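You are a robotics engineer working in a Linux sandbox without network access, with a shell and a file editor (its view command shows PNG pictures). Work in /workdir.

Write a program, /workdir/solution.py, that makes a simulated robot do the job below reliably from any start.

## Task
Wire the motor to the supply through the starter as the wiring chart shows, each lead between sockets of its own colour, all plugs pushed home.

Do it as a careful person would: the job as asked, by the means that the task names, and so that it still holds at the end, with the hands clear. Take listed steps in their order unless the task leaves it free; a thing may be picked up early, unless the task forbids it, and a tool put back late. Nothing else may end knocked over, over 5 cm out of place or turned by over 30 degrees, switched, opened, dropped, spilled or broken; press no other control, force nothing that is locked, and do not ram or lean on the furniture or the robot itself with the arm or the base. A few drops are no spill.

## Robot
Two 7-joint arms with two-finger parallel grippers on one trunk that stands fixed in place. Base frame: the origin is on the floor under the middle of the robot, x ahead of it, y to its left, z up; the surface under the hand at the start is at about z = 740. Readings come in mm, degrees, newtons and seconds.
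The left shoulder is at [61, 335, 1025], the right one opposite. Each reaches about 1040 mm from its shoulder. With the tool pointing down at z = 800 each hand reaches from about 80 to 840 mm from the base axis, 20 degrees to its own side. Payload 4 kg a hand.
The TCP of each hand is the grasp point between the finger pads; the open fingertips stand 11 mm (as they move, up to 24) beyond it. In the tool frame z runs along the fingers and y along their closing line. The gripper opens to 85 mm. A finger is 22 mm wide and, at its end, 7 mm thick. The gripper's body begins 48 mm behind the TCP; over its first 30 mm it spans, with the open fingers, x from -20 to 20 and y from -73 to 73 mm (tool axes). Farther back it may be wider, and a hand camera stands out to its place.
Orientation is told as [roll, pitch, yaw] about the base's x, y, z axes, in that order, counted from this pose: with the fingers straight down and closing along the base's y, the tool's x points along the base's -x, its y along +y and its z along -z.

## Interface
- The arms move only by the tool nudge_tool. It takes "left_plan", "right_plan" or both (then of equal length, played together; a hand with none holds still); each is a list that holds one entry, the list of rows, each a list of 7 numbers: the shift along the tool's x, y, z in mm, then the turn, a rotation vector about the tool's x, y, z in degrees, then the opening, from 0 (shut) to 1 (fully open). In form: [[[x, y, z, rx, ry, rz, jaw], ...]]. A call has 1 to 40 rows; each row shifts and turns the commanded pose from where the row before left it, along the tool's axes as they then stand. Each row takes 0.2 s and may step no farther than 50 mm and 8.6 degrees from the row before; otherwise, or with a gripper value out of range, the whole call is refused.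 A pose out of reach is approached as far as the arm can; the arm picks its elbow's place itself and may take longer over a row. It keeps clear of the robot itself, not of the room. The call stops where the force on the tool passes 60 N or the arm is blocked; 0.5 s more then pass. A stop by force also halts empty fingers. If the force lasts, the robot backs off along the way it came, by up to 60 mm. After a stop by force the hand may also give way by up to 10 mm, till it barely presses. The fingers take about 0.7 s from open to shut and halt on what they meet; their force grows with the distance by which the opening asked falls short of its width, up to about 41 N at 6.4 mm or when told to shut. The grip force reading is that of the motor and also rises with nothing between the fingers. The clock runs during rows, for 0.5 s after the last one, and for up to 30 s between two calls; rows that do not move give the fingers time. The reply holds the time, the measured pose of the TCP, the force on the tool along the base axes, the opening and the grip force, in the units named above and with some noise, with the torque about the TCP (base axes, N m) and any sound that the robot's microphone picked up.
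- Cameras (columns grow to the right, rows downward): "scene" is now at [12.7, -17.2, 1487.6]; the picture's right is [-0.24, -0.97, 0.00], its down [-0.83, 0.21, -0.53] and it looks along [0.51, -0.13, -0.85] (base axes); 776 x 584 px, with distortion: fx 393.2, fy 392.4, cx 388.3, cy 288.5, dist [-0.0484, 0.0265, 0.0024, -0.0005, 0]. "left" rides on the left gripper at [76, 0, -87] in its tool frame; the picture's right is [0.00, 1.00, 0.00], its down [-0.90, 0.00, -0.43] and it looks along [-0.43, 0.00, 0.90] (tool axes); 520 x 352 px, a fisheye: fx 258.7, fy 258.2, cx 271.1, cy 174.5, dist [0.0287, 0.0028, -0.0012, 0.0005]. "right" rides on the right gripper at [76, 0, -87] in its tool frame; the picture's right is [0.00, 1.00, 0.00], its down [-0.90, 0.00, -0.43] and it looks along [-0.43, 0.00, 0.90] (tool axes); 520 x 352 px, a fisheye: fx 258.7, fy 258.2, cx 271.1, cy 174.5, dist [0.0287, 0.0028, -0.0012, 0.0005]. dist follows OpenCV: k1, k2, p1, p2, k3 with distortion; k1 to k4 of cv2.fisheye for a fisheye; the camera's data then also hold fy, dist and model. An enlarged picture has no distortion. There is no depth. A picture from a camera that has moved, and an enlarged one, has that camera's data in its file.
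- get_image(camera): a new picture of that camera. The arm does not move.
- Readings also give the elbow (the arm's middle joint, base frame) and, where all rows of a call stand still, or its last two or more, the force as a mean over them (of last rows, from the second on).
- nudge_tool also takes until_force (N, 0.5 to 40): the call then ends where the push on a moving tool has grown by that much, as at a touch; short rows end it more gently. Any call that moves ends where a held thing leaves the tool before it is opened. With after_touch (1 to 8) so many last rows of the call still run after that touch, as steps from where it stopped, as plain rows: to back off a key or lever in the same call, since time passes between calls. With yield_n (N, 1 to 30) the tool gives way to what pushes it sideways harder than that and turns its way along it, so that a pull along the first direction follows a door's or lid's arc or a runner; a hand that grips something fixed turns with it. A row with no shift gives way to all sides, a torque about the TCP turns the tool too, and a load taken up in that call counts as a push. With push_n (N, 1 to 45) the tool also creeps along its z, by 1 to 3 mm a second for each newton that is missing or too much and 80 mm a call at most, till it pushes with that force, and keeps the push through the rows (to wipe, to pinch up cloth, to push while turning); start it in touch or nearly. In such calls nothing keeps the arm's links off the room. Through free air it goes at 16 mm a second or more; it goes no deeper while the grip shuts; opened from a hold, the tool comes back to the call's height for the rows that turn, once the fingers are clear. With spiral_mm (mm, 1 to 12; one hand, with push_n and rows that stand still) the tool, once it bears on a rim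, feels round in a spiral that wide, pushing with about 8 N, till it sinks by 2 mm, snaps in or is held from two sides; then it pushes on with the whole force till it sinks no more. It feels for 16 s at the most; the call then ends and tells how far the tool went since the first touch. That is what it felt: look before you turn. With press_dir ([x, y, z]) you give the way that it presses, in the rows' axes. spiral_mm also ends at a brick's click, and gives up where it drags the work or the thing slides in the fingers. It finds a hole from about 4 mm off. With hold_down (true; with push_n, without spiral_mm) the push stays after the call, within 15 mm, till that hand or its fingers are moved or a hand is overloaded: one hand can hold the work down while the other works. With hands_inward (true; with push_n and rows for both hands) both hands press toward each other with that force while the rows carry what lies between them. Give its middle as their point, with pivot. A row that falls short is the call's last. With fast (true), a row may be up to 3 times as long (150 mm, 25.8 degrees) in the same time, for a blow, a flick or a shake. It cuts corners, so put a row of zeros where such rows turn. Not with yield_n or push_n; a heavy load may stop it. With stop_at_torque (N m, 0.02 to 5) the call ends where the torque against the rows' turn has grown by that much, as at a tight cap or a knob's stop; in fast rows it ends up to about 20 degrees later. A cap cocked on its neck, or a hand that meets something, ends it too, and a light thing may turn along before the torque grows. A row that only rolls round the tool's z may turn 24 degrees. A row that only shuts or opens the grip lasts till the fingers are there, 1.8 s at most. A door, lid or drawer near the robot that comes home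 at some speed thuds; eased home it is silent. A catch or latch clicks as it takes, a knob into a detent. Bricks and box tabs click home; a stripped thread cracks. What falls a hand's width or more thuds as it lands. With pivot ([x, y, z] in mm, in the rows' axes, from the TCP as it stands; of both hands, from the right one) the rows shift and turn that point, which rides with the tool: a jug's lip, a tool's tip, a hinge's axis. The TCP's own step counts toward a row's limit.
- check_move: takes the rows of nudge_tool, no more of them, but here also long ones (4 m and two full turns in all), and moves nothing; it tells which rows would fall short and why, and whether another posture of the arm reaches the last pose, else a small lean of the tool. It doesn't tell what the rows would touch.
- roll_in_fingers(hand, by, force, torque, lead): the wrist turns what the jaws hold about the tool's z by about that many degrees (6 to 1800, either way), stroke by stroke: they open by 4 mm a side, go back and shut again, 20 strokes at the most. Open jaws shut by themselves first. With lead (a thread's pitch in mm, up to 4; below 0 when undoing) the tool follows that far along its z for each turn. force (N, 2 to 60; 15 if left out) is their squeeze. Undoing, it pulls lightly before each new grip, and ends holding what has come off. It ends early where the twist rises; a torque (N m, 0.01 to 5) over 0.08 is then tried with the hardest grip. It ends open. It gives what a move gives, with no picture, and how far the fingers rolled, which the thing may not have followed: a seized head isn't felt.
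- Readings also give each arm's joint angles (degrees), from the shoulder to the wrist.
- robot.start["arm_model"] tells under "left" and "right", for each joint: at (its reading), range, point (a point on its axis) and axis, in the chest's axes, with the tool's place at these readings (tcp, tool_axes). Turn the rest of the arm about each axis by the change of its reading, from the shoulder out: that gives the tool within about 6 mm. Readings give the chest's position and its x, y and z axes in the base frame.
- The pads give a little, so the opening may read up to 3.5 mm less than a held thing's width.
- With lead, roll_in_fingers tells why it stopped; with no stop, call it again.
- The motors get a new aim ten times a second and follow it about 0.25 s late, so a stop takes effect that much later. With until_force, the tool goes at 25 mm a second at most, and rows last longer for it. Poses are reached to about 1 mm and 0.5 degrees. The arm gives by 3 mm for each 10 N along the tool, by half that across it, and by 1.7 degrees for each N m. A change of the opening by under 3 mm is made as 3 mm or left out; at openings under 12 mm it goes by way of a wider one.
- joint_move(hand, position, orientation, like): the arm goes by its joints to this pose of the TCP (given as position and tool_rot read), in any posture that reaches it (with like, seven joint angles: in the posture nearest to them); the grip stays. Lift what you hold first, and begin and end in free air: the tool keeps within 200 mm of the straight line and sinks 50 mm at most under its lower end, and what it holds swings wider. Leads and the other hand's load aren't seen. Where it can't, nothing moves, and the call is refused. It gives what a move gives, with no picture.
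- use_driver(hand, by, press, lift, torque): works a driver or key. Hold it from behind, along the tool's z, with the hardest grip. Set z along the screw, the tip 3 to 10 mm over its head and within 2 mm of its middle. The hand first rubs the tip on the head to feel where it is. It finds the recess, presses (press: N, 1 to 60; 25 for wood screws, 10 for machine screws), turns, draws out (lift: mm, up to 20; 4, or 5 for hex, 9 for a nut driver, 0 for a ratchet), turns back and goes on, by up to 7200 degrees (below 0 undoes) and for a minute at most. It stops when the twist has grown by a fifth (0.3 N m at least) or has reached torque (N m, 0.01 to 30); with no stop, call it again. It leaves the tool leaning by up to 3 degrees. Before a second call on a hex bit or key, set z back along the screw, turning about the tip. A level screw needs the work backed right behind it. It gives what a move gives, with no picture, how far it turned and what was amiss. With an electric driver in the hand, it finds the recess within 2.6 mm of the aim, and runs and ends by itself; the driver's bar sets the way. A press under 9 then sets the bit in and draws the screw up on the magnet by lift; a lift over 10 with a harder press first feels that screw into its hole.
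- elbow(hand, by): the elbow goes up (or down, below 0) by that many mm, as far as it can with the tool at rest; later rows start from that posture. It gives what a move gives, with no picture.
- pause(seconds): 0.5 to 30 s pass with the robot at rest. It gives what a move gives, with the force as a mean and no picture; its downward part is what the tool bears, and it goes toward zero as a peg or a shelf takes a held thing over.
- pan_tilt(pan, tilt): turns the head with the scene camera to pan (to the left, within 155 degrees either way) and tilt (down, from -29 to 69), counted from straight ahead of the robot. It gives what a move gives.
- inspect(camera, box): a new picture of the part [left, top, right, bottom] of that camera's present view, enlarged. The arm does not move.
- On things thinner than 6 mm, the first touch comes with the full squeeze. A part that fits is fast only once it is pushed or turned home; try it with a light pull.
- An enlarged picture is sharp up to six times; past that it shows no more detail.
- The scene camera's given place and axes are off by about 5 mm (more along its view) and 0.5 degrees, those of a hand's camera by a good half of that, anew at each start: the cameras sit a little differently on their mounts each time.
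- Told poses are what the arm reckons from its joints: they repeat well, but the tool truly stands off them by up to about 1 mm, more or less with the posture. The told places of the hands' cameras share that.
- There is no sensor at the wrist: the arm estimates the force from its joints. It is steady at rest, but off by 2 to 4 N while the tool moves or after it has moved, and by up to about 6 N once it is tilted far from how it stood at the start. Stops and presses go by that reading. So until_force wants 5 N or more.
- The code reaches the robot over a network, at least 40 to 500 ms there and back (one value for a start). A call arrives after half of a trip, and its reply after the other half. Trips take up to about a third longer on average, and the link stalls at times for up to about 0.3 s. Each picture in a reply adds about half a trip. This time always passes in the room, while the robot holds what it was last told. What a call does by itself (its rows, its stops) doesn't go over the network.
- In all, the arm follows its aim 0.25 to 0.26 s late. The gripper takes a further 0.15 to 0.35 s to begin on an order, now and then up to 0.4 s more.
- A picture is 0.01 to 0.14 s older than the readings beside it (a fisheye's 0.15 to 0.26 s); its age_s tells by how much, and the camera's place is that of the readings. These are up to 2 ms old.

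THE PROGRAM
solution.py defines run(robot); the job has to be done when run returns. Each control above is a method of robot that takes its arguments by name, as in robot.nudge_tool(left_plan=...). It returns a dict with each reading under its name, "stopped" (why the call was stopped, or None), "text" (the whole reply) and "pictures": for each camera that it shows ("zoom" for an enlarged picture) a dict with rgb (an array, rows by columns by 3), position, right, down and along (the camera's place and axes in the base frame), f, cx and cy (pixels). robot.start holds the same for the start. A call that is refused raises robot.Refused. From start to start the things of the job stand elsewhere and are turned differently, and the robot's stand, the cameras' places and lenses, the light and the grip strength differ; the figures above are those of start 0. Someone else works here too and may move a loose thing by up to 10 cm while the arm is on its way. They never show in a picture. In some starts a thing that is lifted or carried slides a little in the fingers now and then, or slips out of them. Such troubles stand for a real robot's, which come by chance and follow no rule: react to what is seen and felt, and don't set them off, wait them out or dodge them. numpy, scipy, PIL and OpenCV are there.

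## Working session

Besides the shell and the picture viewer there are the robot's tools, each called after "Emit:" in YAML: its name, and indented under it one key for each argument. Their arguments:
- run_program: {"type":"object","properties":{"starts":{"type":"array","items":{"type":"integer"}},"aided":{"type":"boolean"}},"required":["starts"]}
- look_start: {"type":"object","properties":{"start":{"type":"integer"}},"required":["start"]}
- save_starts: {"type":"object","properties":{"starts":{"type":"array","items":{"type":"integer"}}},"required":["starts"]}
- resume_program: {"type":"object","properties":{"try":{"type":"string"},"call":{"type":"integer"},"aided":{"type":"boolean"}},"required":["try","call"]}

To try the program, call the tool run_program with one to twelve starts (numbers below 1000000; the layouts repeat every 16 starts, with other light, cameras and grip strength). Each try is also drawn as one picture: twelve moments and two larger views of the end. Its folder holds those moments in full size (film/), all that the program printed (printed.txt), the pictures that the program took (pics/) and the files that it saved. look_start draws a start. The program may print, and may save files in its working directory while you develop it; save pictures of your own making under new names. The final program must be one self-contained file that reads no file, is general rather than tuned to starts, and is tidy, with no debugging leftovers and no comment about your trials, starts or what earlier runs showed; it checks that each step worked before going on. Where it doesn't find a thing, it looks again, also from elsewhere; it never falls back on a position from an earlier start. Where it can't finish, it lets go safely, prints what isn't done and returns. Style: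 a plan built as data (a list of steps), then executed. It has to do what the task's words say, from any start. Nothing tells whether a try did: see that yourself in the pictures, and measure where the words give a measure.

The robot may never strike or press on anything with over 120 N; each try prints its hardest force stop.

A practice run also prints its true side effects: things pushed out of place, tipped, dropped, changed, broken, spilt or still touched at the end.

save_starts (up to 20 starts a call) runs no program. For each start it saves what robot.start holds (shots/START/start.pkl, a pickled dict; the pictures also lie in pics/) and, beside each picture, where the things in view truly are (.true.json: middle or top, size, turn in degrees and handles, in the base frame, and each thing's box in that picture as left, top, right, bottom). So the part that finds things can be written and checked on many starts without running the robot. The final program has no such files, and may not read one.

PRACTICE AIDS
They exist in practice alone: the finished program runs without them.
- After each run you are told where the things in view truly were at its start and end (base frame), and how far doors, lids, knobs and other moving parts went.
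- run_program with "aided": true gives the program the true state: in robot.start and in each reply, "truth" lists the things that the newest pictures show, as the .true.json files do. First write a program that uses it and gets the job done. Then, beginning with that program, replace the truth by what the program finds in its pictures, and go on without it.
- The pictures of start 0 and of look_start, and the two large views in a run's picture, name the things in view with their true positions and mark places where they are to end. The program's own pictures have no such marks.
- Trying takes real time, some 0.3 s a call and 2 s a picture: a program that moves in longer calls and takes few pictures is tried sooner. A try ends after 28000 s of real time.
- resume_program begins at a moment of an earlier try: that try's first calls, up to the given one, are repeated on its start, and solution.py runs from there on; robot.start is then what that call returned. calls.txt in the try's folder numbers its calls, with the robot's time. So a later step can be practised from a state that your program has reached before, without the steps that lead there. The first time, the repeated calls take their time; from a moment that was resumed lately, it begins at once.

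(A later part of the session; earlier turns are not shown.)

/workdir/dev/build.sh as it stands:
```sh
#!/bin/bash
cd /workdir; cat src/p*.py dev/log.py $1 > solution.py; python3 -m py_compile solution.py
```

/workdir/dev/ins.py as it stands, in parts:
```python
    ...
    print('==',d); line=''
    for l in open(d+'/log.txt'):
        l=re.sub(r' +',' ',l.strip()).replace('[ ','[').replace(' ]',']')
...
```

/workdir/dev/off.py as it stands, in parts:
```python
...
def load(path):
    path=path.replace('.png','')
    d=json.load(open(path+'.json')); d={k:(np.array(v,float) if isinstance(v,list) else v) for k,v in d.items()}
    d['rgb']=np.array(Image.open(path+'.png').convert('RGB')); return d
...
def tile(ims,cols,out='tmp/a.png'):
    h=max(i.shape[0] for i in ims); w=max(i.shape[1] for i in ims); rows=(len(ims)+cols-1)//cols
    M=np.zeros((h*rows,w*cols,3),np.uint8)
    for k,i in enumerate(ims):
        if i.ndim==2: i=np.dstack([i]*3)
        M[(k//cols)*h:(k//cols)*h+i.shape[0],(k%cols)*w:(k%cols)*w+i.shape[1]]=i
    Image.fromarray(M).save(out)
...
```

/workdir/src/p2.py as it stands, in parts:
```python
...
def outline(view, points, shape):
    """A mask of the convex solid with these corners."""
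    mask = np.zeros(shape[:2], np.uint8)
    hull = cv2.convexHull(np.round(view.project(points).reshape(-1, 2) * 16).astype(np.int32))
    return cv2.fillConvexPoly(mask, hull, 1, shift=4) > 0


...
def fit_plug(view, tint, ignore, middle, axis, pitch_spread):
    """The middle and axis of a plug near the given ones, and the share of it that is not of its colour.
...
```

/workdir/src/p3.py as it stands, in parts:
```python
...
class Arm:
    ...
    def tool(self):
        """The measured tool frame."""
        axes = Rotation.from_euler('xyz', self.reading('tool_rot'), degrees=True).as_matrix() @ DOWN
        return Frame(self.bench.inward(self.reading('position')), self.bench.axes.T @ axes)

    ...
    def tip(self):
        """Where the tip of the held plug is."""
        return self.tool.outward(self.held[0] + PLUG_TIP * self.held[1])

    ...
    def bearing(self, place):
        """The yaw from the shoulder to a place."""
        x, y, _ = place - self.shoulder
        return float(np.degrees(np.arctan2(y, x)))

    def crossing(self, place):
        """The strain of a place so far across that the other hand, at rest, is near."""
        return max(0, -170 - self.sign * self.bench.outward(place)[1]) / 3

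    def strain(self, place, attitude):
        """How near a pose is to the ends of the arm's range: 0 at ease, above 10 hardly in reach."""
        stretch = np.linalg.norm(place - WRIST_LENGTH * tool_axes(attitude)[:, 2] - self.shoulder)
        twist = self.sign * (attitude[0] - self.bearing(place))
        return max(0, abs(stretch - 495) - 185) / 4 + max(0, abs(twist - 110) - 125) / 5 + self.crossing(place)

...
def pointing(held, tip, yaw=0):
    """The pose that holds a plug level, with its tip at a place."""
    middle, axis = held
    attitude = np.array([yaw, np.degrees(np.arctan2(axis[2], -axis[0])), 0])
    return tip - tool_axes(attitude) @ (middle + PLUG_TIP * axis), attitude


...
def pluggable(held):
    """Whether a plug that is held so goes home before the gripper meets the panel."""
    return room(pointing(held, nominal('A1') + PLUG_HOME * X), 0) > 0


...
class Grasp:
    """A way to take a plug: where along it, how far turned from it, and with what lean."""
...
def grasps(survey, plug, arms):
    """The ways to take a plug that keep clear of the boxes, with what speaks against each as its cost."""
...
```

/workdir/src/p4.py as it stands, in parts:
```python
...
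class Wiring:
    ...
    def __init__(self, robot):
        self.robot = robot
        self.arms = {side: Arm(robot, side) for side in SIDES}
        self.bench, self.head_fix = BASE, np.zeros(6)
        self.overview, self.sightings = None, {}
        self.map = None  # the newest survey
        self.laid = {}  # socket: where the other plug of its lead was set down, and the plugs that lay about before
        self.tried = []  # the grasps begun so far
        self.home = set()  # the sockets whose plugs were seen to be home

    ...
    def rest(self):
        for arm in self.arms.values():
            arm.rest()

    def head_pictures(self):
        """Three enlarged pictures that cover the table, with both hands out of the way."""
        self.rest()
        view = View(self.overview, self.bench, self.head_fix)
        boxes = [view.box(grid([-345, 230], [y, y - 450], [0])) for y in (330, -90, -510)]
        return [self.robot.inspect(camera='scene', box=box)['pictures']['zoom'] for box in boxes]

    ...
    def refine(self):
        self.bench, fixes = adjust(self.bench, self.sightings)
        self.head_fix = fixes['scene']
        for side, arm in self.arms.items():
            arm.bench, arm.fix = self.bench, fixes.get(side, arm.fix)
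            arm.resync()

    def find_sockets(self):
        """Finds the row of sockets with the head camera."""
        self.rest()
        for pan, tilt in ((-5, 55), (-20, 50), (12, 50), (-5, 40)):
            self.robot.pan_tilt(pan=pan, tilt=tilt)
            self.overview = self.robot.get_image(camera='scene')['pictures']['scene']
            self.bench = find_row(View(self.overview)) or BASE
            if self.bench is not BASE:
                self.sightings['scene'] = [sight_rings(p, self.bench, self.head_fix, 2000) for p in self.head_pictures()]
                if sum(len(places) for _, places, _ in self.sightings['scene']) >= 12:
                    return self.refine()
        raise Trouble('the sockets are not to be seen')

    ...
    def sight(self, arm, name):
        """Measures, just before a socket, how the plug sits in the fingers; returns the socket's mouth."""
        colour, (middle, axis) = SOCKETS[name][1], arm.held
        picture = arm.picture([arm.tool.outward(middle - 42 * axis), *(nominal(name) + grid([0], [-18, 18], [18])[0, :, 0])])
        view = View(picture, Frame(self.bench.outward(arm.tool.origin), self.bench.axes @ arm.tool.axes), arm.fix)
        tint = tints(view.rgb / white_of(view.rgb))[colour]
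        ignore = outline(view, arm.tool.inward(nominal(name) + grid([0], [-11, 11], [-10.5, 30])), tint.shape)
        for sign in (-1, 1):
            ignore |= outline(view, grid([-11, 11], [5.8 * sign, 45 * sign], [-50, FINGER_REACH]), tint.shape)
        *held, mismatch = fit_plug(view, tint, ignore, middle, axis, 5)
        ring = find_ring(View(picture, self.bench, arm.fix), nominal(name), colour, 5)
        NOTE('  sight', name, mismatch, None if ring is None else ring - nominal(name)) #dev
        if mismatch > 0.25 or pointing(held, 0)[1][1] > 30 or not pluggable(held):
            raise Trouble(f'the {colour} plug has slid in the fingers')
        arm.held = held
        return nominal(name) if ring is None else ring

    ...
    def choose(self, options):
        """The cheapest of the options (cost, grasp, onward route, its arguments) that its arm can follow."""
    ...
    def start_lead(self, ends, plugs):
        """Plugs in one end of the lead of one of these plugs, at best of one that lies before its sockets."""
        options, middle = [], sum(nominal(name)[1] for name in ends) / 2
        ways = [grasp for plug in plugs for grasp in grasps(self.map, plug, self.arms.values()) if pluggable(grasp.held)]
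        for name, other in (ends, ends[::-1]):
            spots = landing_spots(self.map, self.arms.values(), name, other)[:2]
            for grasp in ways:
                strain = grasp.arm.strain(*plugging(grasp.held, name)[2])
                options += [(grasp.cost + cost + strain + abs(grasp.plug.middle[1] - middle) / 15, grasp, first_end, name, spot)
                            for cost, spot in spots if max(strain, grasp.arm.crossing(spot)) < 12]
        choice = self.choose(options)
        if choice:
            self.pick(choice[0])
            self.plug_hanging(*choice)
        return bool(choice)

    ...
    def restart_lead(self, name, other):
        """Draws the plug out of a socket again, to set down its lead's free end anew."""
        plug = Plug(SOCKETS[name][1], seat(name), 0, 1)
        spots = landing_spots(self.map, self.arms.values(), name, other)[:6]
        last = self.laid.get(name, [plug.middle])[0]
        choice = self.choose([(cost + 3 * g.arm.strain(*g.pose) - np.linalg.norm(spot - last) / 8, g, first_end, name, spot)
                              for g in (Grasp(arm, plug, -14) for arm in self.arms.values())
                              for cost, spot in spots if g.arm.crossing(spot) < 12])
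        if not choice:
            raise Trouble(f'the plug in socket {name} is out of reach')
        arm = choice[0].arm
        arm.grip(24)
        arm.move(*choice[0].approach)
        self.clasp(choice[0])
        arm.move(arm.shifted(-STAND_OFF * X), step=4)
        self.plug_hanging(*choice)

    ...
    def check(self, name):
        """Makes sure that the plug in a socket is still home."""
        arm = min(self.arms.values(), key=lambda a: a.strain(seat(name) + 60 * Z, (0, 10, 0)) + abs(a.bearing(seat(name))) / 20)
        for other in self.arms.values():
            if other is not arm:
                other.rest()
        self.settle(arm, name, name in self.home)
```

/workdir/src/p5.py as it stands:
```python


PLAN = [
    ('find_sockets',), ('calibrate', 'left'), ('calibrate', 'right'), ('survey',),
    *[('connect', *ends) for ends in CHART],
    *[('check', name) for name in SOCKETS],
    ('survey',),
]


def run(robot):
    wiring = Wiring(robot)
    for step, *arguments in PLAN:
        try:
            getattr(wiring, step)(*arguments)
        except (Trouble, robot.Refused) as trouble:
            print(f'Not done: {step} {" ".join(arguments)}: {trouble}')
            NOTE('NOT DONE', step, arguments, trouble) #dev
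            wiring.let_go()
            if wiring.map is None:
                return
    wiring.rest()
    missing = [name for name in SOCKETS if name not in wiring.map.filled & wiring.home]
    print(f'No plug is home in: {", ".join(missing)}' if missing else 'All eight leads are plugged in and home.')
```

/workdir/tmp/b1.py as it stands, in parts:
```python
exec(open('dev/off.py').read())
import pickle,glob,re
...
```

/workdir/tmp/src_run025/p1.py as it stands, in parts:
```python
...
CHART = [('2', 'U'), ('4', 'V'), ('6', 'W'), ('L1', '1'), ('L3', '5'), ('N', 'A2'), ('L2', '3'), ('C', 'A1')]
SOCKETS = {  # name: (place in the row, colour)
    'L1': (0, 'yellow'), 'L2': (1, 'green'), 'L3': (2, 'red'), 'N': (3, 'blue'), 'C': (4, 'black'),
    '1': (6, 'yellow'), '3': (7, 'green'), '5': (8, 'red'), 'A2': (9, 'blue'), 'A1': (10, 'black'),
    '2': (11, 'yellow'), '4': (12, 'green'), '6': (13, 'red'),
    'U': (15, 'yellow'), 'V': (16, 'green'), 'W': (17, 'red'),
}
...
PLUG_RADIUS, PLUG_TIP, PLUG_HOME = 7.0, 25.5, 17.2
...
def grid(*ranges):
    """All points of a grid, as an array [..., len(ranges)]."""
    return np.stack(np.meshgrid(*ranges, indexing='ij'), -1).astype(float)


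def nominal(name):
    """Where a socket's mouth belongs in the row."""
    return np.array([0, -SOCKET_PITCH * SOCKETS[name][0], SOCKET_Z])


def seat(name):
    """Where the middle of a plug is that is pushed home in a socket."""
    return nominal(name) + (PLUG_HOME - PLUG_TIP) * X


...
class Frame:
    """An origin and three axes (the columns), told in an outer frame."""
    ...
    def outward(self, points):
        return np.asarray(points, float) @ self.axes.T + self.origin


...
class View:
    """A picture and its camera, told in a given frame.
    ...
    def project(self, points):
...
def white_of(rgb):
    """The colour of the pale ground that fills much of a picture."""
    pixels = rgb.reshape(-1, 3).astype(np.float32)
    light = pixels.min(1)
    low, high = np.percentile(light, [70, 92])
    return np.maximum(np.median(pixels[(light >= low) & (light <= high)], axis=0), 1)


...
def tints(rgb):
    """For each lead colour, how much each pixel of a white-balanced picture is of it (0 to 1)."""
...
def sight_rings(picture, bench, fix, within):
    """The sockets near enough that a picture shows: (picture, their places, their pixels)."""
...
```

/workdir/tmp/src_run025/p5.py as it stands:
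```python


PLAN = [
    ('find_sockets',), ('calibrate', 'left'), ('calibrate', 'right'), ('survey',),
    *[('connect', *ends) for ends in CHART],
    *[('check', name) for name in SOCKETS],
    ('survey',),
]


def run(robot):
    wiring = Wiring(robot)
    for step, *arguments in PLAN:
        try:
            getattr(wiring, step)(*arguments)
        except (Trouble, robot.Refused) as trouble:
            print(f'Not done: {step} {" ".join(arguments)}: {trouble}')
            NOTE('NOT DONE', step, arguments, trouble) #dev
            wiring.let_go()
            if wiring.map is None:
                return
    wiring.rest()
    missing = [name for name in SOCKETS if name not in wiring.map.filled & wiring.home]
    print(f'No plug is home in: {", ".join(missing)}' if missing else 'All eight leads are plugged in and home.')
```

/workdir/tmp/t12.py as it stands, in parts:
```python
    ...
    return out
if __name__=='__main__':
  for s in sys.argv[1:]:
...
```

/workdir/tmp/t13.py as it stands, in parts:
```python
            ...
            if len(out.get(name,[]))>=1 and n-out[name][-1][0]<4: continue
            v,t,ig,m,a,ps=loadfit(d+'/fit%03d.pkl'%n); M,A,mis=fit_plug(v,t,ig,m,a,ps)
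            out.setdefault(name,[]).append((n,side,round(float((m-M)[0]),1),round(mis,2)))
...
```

View /workdir/tmp/a.png

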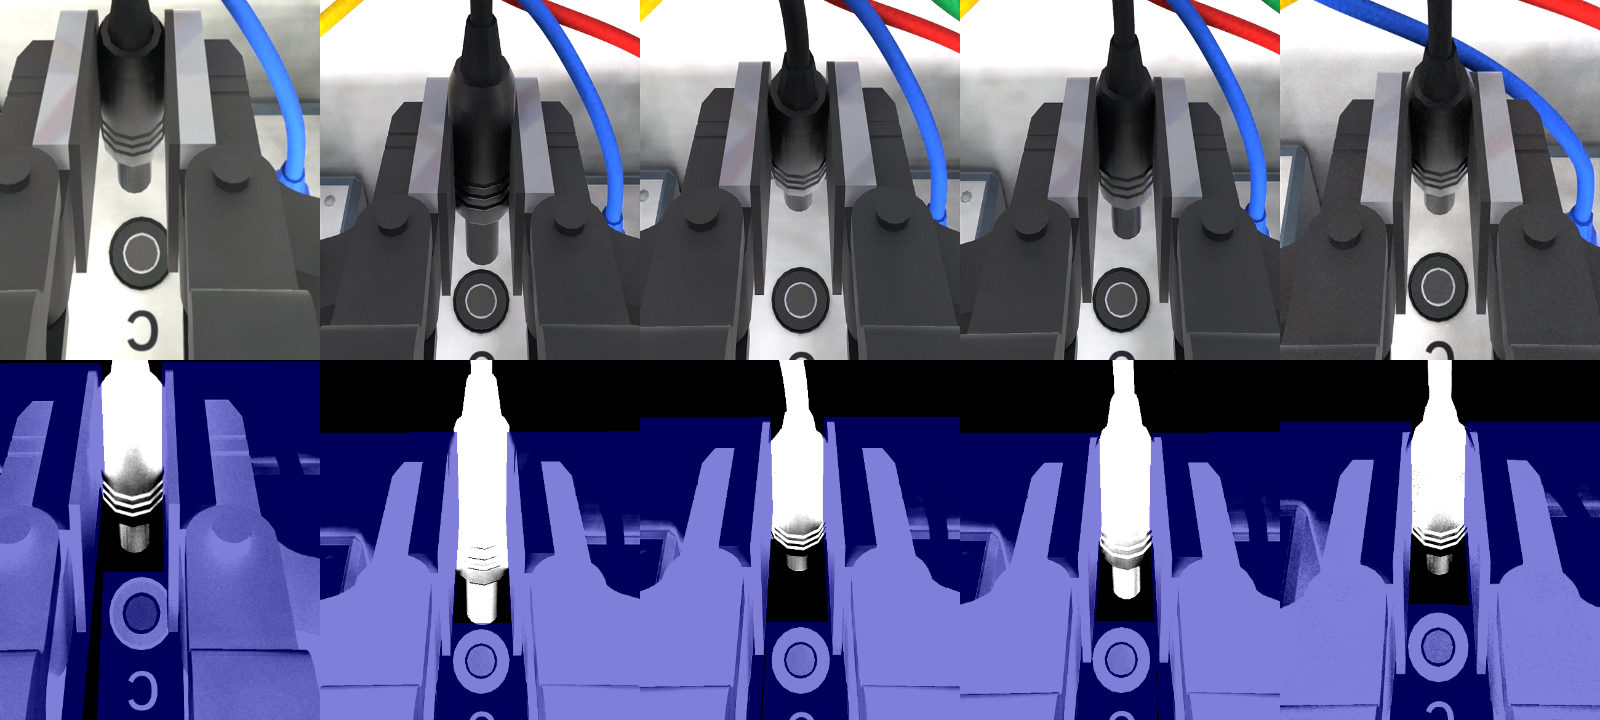

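```bash
cd /workdir && cat > tmp/b2.py <<'E'
exec(open('dev/off.py').read())
import pickle,glob,re
def loadfit(f):
    d,tint,ignore,middle,axis,ps=pickle.load(open(f,'rb')); v=View.__new__(View); v.__dict__=d
    return v,np.float32(tint),ignore,middle,axis,ps
def cases(kind,names=('C','A1'),runs='runs/02[4-8]_start*'):
    out=[]
    for d in sorted(glob.glob(runs)):
        L=open(d+'/log.txt').read().split('\n')
        for i,l in enumerate(L):
            m=re.match(r'  (sight|gap) (\S+) ',l)
            if m and m.group(1)==kind and (names is None or m.group(2) in names):
                n=int(L[i-1].split()[1]); felt=[x for x in L[i+1:i+5] if x.startswith(('  felt','TROUBLE'))]
                out.append((d+'/fit%03d.pkl'%n,m.group(2),L[i-2].strip(),felt[0].strip() if felt else ''))
    return out
if __name__=='__main__':
    cs=cases('sight'); print(len(cs)); ims=[]
    for k,(f,name,fit,felt) in enumerate(cs):
        v,t,ig,m,a,ps=loadfit(f)
        im=(v.rgb/white_of(v.rgb)*200).clip(0,255).astype(np.uint8)
        c=v.project(m+12*a).astype(int)
        crop=cv2.getRectSubPix(im,(130,300),(float(c[0]),float(c[1]))); cv2.putText(crop,str(k),(2,16),0,.6,(255,0,255),2)
        ims.append(crop)
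    tile(ims,14)
E
python3 tmp/b2.py
```

```text
59
```

View /workdir/tmp/a.png

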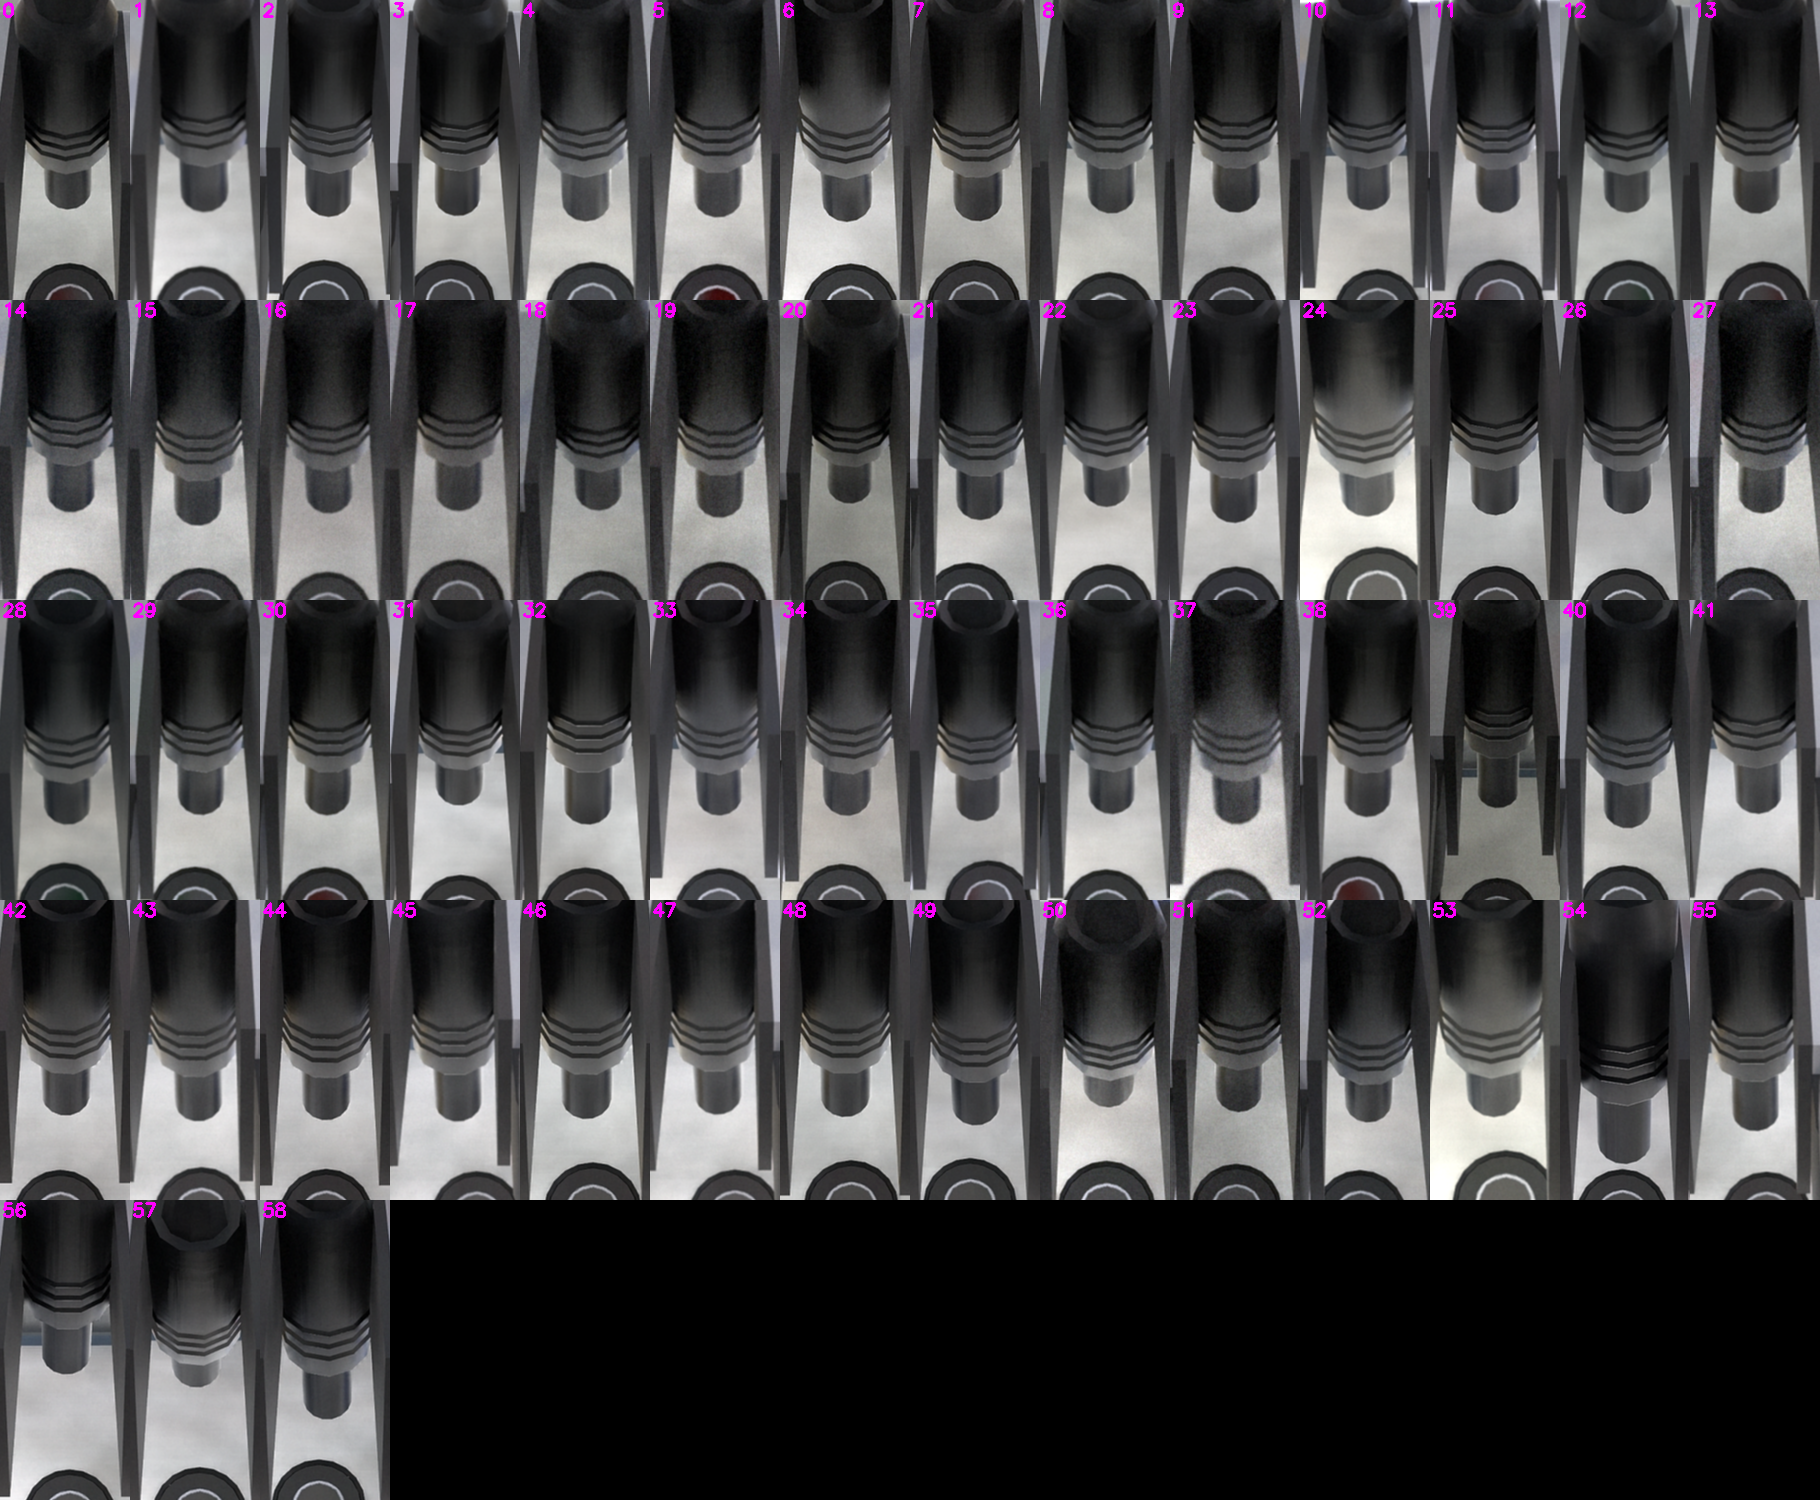

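```bash
cd /workdir && cat > tmp/b3.py <<'E'
__name__='x'
exec(open('tmp/b2.py').read())
from multiprocessing import Pool
import sys
K=float(sys.argv[1])
last=[None]
def DUMP(*a): pass
def NOTE(w,x): last[0]=x
def DRAWN(rgb,image,ignore): last.append(image)
def one(c):
    f,name,fit,felt=c
    v,t,ig,m,a,ps=loadfit(f)
    gap=outline(v,m+grid([PLUG_TIP-12,PLUG_TIP+30],[-5.5,5.5],[-6,6])@[a,Y,np.cross(a,Y)],t.shape)
    white=white_of(v.rgb[gap])
    tint=tints(v.rgb/(K*white))[SOCKETS[name][1]]
    mm,aa,mis=fit_plug(v,tint,ig,m,a,5)
    im=(v.rgb/white*200).clip(0,255).astype(np.uint8)
    cs,_=cv2.findContours(np.uint8(last[-1]>.5),cv2.RETR_LIST,cv2.CHAIN_APPROX_NONE); cv2.drawContours(im,cs,-1,(255,0,255),1)
    c=v.project(m+4*a)
    return last[0],mis,cv2.getRectSubPix(im,(130,380),(float(c[0]),float(c[1])))
cs=cases('sight')
import multiprocessing as mp
res=[one(c) for c in cs]
ims=[]
for k,(c,(x,mis,im)) in enumerate(zip(cs,res)):
    old=np.array(c[2][5:-1].split(),float)
    if abs(old-x).max()>1.2 or abs(x).max()>5: print(k,c[0][5:],c[1],old,'->',x,round(mis,2),c[3][:40])
    cv2.putText(im,str(k),(2,16),0,.6,(255,0,255),2); ims.append(im)
tile(ims,15)
E
time python3 tmp/b3.py 1.5; cat > tmp/b4.py <<'E'
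__name__='x'
exec(open('tmp/b2.py').read())
cs=cases('sight',None); print(len(cs))
for f,name,fit,felt in cs:
    x=np.array(fit[5:-1].split(),float)
    if abs(x[2])>5.5 or abs(x[0])>4.5: print(f[5:],name,x,felt[:50])
E
python3 tmp/b4.py
```

```text
24 025_start43/fit048.pkl C [-11.2   0.1  20.5  -2.7] -> [-1.2  0.2 -0.5 -0.4] 0.03 TROUBLE the black plug has slid in the f
50 028_start40/fit105.pkl C [-3.8 -0.  12.  -0.8] -> [0.4 0.3 3.2 0.2] 0.04 TROUBLE the black plug has slid in the f
53 028_start43/fit087.pkl C [-10.9  -0.2  20.   -1.2] -> [-1.2 -0.2 -0.4 -0.6] 0.03 TROUBLE the black plug has slid in the f
54 028_start43/fit091.pkl C [  2.7  -0.2 -20.5  -0.6] -> [  2.5  -0.2 -19.6  -0.7] 0.09 felt [ 8.  -0.8 -0.1]
56 028_start43/fit101.pkl C [-10.1   0.4   3.6  -0.9] -> [-9.9  0.3  3.5 -1. ] 0.02 TROUBLE the black plug has slid in the f
57 028_start43/fit105.pkl C [-4.7 -0.1 17.4 -1.2] -> [-1.7  0.1 10.4 -0.5] 0.04 TROUBLE the black plug has slid in the f
384
025_start35/fit045.pkl L2 [ -2.    0.8 -14.   -0.2] TROUBLE the green plug has slid in the fingers
025_start40/fit013.pkl 4 [-1.6  0.4 -5.9 -0.2] felt [10.9 -0.6 -1.6]
025_start43/fit048.pkl C [-11.2   0.1  20.5  -2.7] TROUBLE the black plug has slid in the fingers
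025_start46/fit017.pkl 4 [ -2.9   0.9 -10.6  -0. ] TROUBLE the green plug has slid in the fingers
026_start46/fit015.pkl 4 [-2.3  0.7 -5.9 -0.1] felt [11.5 -0.2 -1.7]
026_start46/fit030.pkl W [  0.4   0.6 -11.3  -0.2] felt [10.3 -0.3 -1. ]
026_start46/fit036.pkl 1 [-4.3  0.8  7.3 -0. ] TROUBLE the yellow plug has slid in the fingers
028_start40/fit105.pkl C [-3.8 -0.  12.  -0.8] TROUBLE the black plug has slid in the fingers
028_start43/fit087.pkl C [-10.9  -0.2  20.   -1.2] TROUBLE the black plug has slid in the fingers
028_start43/fit091.pkl C [  2.7  -0.2 -20.5  -0.6] felt [ 8.  -0.8 -0.1]
028_start43/fit101.pkl C [-10.1   0.4   3.6  -0.9] TROUBLE the black plug has slid in the fingers
028_start43/fit105.pkl C [-4.7 -0.1 17.4 -1.2] TROUBLE the black plug has slid in the fingers
real	0m9.251s
user	0m9.003s
sys	0m0.354s
```

View /workdir/tmp/a.png

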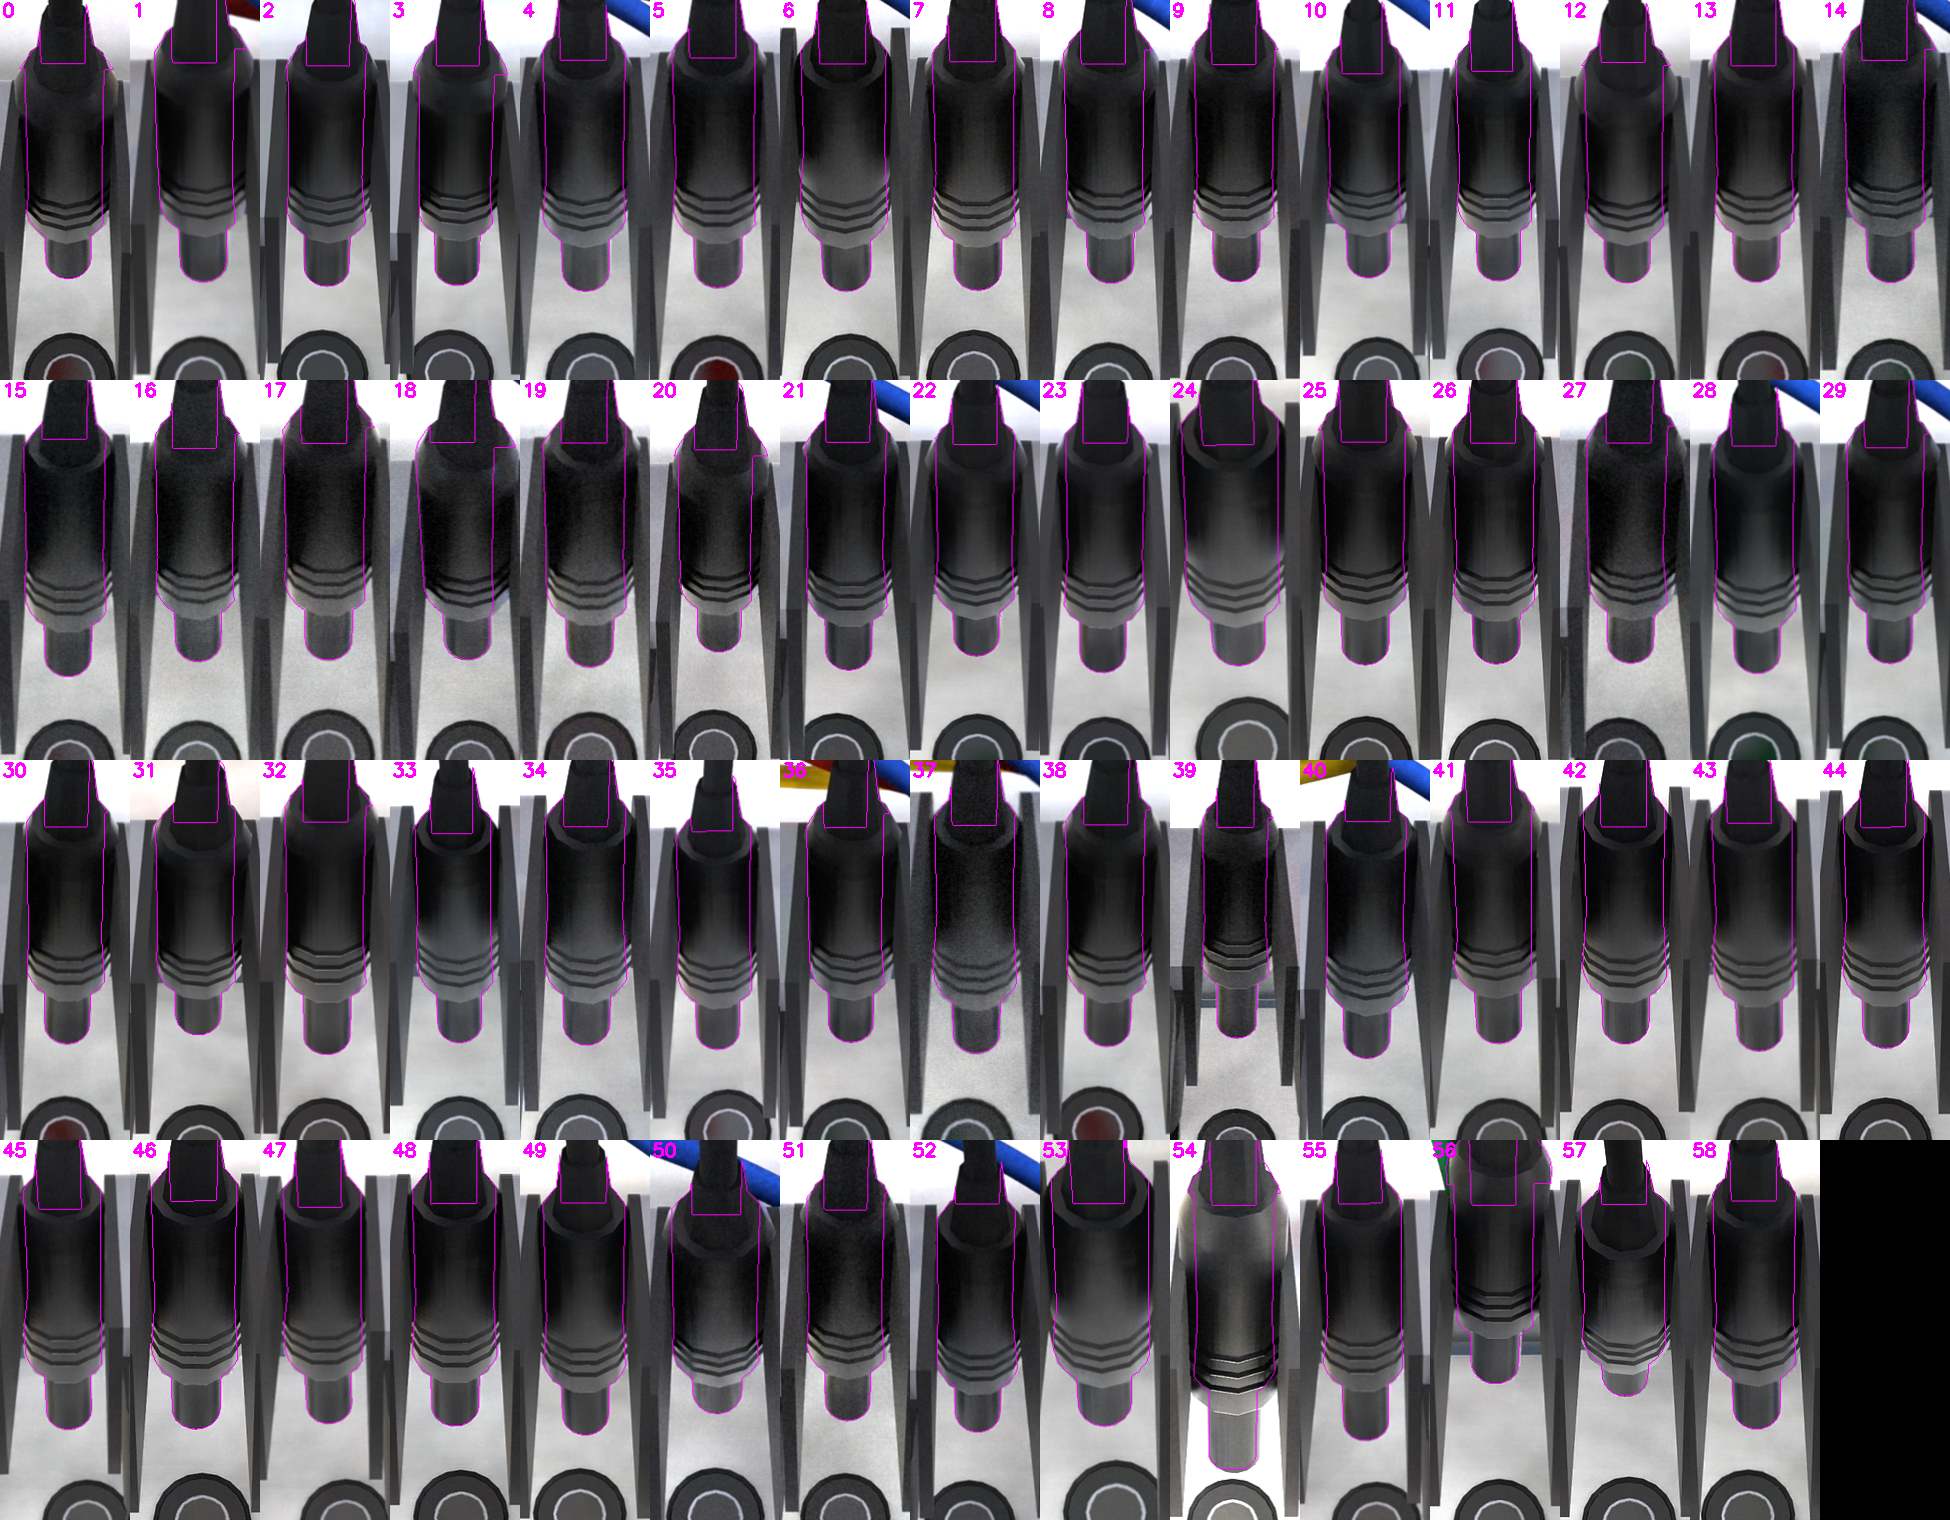

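```bash
cd /workdir && sed -e "s/cs=cases('sight')/cs=cases('sight',None)/" -e "s/PLUG_TIP-12,PLUG_TIP+30/PLUG_TIP-10,PLUG_TIP+40/" -e "s/^tile(ims,15)/D=np.array([np.array(c[2][5:-1].split(),float)-r[0] for c,r in zip(cs,res)]); print(np.median(D,0),np.percentile(abs(D),95,axis=0),max(r[1] for r in res))/" tmp/b3.py > tmp/b5.py && python3 tmp/b5.py 1.5; cat > tmp/b6.py <<'E'
__name__='x'
exec(open('tmp/b2.py').read())
cs=cases('gap'); print(len(cs))
X_=np.array([np.array(c[2][5:-1].split(),float) for c in cs]); print(np.sort(-X_[:,0]))
for d in sorted(glob.glob('runs/02[4-8]_start*')):
    print(d[5:],[l.split()[-1] for l in open(d+'/log.txt') if re.match(r'  gap (C|A1) ',l)],end='; ')
E
python3 tmp/b6.py
```

```text
125 025_start35/fit045.pkl L2 [ -2.    0.8 -14.   -0.2] -> [ -2.    0.8 -13.8  -0.1] 0.06 TROUBLE the green plug has slid in the f
163 025_start40/fit013.pkl 4 [-1.6  0.4 -5.9 -0.2] -> [-1.5  0.4 -5.7 -0.2] 0.09 felt [10.9 -0.6 -1.6]
207 025_start43/fit048.pkl C [-11.2   0.1  20.5  -2.7] -> [-1.2  0.2 -0.5 -0.4] 0.03 TROUBLE the black plug has slid in the f
228 025_start46/fit017.pkl 4 [ -2.9   0.9 -10.6  -0. ] -> [ -2.9   0.9 -10.5   0. ] 0.05 TROUBLE the green plug has slid in the f
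286 026_start46/fit015.pkl 4 [-2.3  0.7 -5.9 -0.1] -> [-2.4  0.7 -5.8 -0.1] 0.05 felt [11.5 -0.2 -1.7]
291 026_start46/fit030.pkl W [  0.4   0.6 -11.3  -0.2] -> [  0.4   0.6 -11.1  -0.2] 0.02 felt [10.3 -0.3 -1. ]
292 026_start46/fit036.pkl 1 [-4.3  0.8  7.3 -0. ] -> [-4.3  0.8  7.3  0. ] 0.02 TROUBLE the yellow plug has slid in the 
361 028_start40/fit105.pkl C [-3.8 -0.  12.  -0.8] -> [0.3 0.3 3.2 0.2] 0.04 TROUBLE the black plug has slid in the f
378 028_start43/fit087.pkl C [-10.9  -0.2  20.   -1.2] -> [-1.2 -0.2 -0.4 -0.6] 0.03 TROUBLE the black plug has slid in the f
379 028_start43/fit091.pkl C [  2.7  -0.2 -20.5  -0.6] -> [  2.5  -0.3 -19.6  -0.7] 0.1 felt [ 8.  -0.8 -0.1]
381 028_start43/fit101.pkl C [-10.1   0.4   3.6  -0.9] -> [-9.9  0.3  3.5 -1. ] 0.02 TROUBLE the black plug has slid in the f
382 028_start43/fit105.pkl C [-4.7 -0.1 17.4 -1.2] -> [-1.7  0.1 10.4 -0.5] 0.04 TROUBLE the black plug has slid in the f
[-0. -0. -0. -0.] [0.1 0.1 0.4 0.1] 0.1272066831588745
98
[-1.6 -1.5 -1.4 -1.4 -1.4 -1.3 -1.3 -1.3 -1.3 -1.3 -1.3 -1.2 -1.2 -1.2 -1.2 -1.2 -1.2 -1.2 -1.2 -1.2 -1.2 -1.2 -1.1 -1.1 -1.1 -1.1 -1.1 -1.1 -1.  -1.  -1.
 -1.  -1.  -1.  -1.  -1.  -1.  -0.9 -0.9 -0.9 -0.9 -0.9 -0.8 -0.8 -0.8 -0.8 -0.8 -0.8 -0.7 -0.7 -0.7 -0.7 -0.7 -0.7 -0.7 -0.7 -0.7 -0.7 -0.7 -0.6 -0.6 -0.6
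 -0.6 -0.6 -0.6 -0.5 -0.5 -0.4 -0.3 -0.3 -0.3 -0.3 -0.3 -0.3 -0.2 -0.1 -0.1 -0.1 -0.  -0.   0.1  0.1  0.1  0.1  0.1  0.2  0.2  0.2  0.2  0.3  0.3  0.4  0.4
  0.5  0.5  0.6  0.7 16.1]
024_start13 ['0.08', '0.07', '0.06', '0.08']; 024_start20 ['0.07', '0.05', '0.07', '0.05']; 024_start25 ['0.08', '0.04', '0.11', '0.04']; 024_start7 ['0.11', '0.07', '0.13', '0.07']; 025_start32 ['0.08', '0.06', '0.09', '0.07']; 025_start33 ['0.07', '0.09', '0.1', '0.08']; 025_start34 ['0.09', '0.08', '0.08', '0.08']; 025_start35 ['0.1', '0.06', '0.08', '0.06']; 025_start37 ['0.12', '0.16', '0.08', '0.15']; 025_start38 ['0.12', '0.12', '0.11', '0.13']; 025_start40 ['0.07', '0.05', '0.04', '0.07']; 025_start42 ['0.1', '0.07', '0.1', '0.06']; 025_start43 ['0.07', '0.05', '0.07', '0.08']; 025_start44 ['0.06', '0.11', '0.1', '0.06']; 025_start46 ['0.07', '0.06', '0.09', '0.05']; 025_start47 ['0.04', '0.04', '0.06', '0.04']; 026_start33 ['0.09', '0.1', '0.12', '0.09', '0.1']; 026_start46 ['0.1', '0.09', '0.05', '0.11', '0.05']; 027_start40 ['0.05', '0.07', '0.06', '0.05']; 027_start43 ['0.07', '0.06', '0.07', '0.06', '0.07', '0.05', '0.08', '0.06', '0.08', '0.07', '0.07']; 028_start40 ['0.08', '0.07', '0.07', '0.08']; 028_start43 ['0.38', '0.06', '0.08', '0.09', '0.06']; 
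```

```bash
cd /workdir && python3 - <<'E'
def sub(f,a,b):
    s=open(f).read(); assert s.count(a)==1,(f,a,s.count(a)); open(f,'w').write(s.replace(a,b))
sub('src/p4.py','''        colour, (middle, axis) = SOCKETS[name][1], arm.held
        picture = arm.picture([arm.tool.outward(middle - 42 * axis), *(nominal(name) + grid([0], [-18, 18], [18])[0, :, 0])])
        view = View(picture, Frame(self.bench.outward(arm.tool.origin), self.bench.axes @ arm.tool.axes), arm.fix)
        tint = tints(view.rgb / white_of(view.rgb))[colour]
''','''        colour, (middle, axis) = SOCKETS[name][1], arm.held
        picture = arm.picture([arm.tool.outward(middle - 42 * axis), *(nominal(name) + [[0, -18, 18], [0, 18, 18]])])
        view = View(picture, Frame(self.bench.outward(arm.tool.origin), self.bench.axes @ arm.tool.axes), arm.fix)
        # A black plug shines at this angle, but stays darker than the panel behind its tip.
        behind = middle + grid([PLUG_TIP - 10, PLUG_TIP + 40], [-5.5, 5.5], [-6, 6]) @ [axis, Y, np.cross(axis, Y)]
        tint = tints(view.rgb / white_of(view.rgb[outline(view, behind, view.rgb.shape)]) / 1.5)[colour]
''')
sub('src/p4.py','''        if mismatch > 0.25 or pointing(held, 0)[1][1] > 30 or not pluggable(held):
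''','''        _, (_, lean, _) = pointing(held, nominal(name))
        if mismatch > 0.25 or abs(lean - arm.attitude[1]) > 13 or lean > 30 or not pluggable(held):
''')
sub('src/p5.py','''    *[('connect', *ends) for ends in CHART],
''','''    *[('connect', *ends) for ends in CHART],
    *[('connect', *ends) for ends in CHART],  # once more, for any lead that is still or again open
''')
sub('src/p4.py','''                self.sightings['scene'] = [sight_rings(p, self.bench, self.head_fix, 2000) for p in self.head_pictures()]
                if sum(len(places) for _, places, _ in self.sightings['scene']) >= 12:
                    return self.refine()
''','''                seen = [sight_rings(picture, self.bench, self.head_fix, 2000) for picture in self.head_pictures()]
                if sum(len(places) for _, places, _ in seen) >= 12:
                    self.sightings['scene'] = seen
                    return self.refine()
''')
sub('src/p4.py','''        options, middle = [], sum(nominal(name)[1] for name in ends) / 2
        ways = [grasp for plug in plugs for grasp in grasps(self.map, plug, self.arms.values()) if pluggable(grasp.held)]
''','''        options, middle = [], sum(nominal(name)[1] for name in ends) / 2
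        ways = [g for plug in plugs for g in grasps(self.map, plug, self.arms.values()) if pluggable(g.held)]
''')
sub('src/p4.py','''                options += [(grasp.cost + cost + strain + abs(grasp.plug.middle[1] - middle) / 15, grasp, first_end, name, spot)
''','''                effort = grasp.cost + strain + abs(grasp.plug.middle[1] - middle) / 15
                options += [(effort + cost, grasp, first_end, name, spot)
''')
sub('src/p4.py','''        choice = self.choose([(cost + 3 * g.arm.strain(*g.pose) - np.linalg.norm(spot - last) / 8, g, first_end, name, spot)
                              for g in (Grasp(arm, plug, -14) for arm in self.arms.values())
                              for cost, spot in spots if g.arm.crossing(spot) < 12])
''','''        ways = [Grasp(arm, plug, -14) for arm in self.arms.values()]
        choice = self.choose([
            (cost + 3 * g.arm.strain(*g.pose) - np.linalg.norm(spot - last) / 8, g, first_end, name, spot)
            for g in ways for cost, spot in spots if g.arm.crossing(spot) < 12])
''')
sub('src/p4.py','''        arm = min(self.arms.values(), key=lambda a: a.strain(seat(name) + 60 * Z, (0, 10, 0)) + abs(a.bearing(seat(name))) / 20)
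        for other in self.arms.values():
            if other is not arm:
                other.rest()
''','''        above = seat(name) + 60 * Z
        arm, other = sorted(self.arms.values(), key=lambda a: a.strain(above, (0, 10, 0)) + abs(a.bearing(above)) / 20)
        other.rest()
''')
sub('src/p4.py','''        self.laid = {}  # socket: where the other plug of its lead was set down, and the plugs that lay about before
''','''        self.laid = {}  # socket: where its lead's other plug was set down, and the plugs that lay about before
''')
E
dev/build.sh dev/e0.py; cat src/p*.py | grep -v '#dev' | awk 'length>120'
```

```text
(no output)
```

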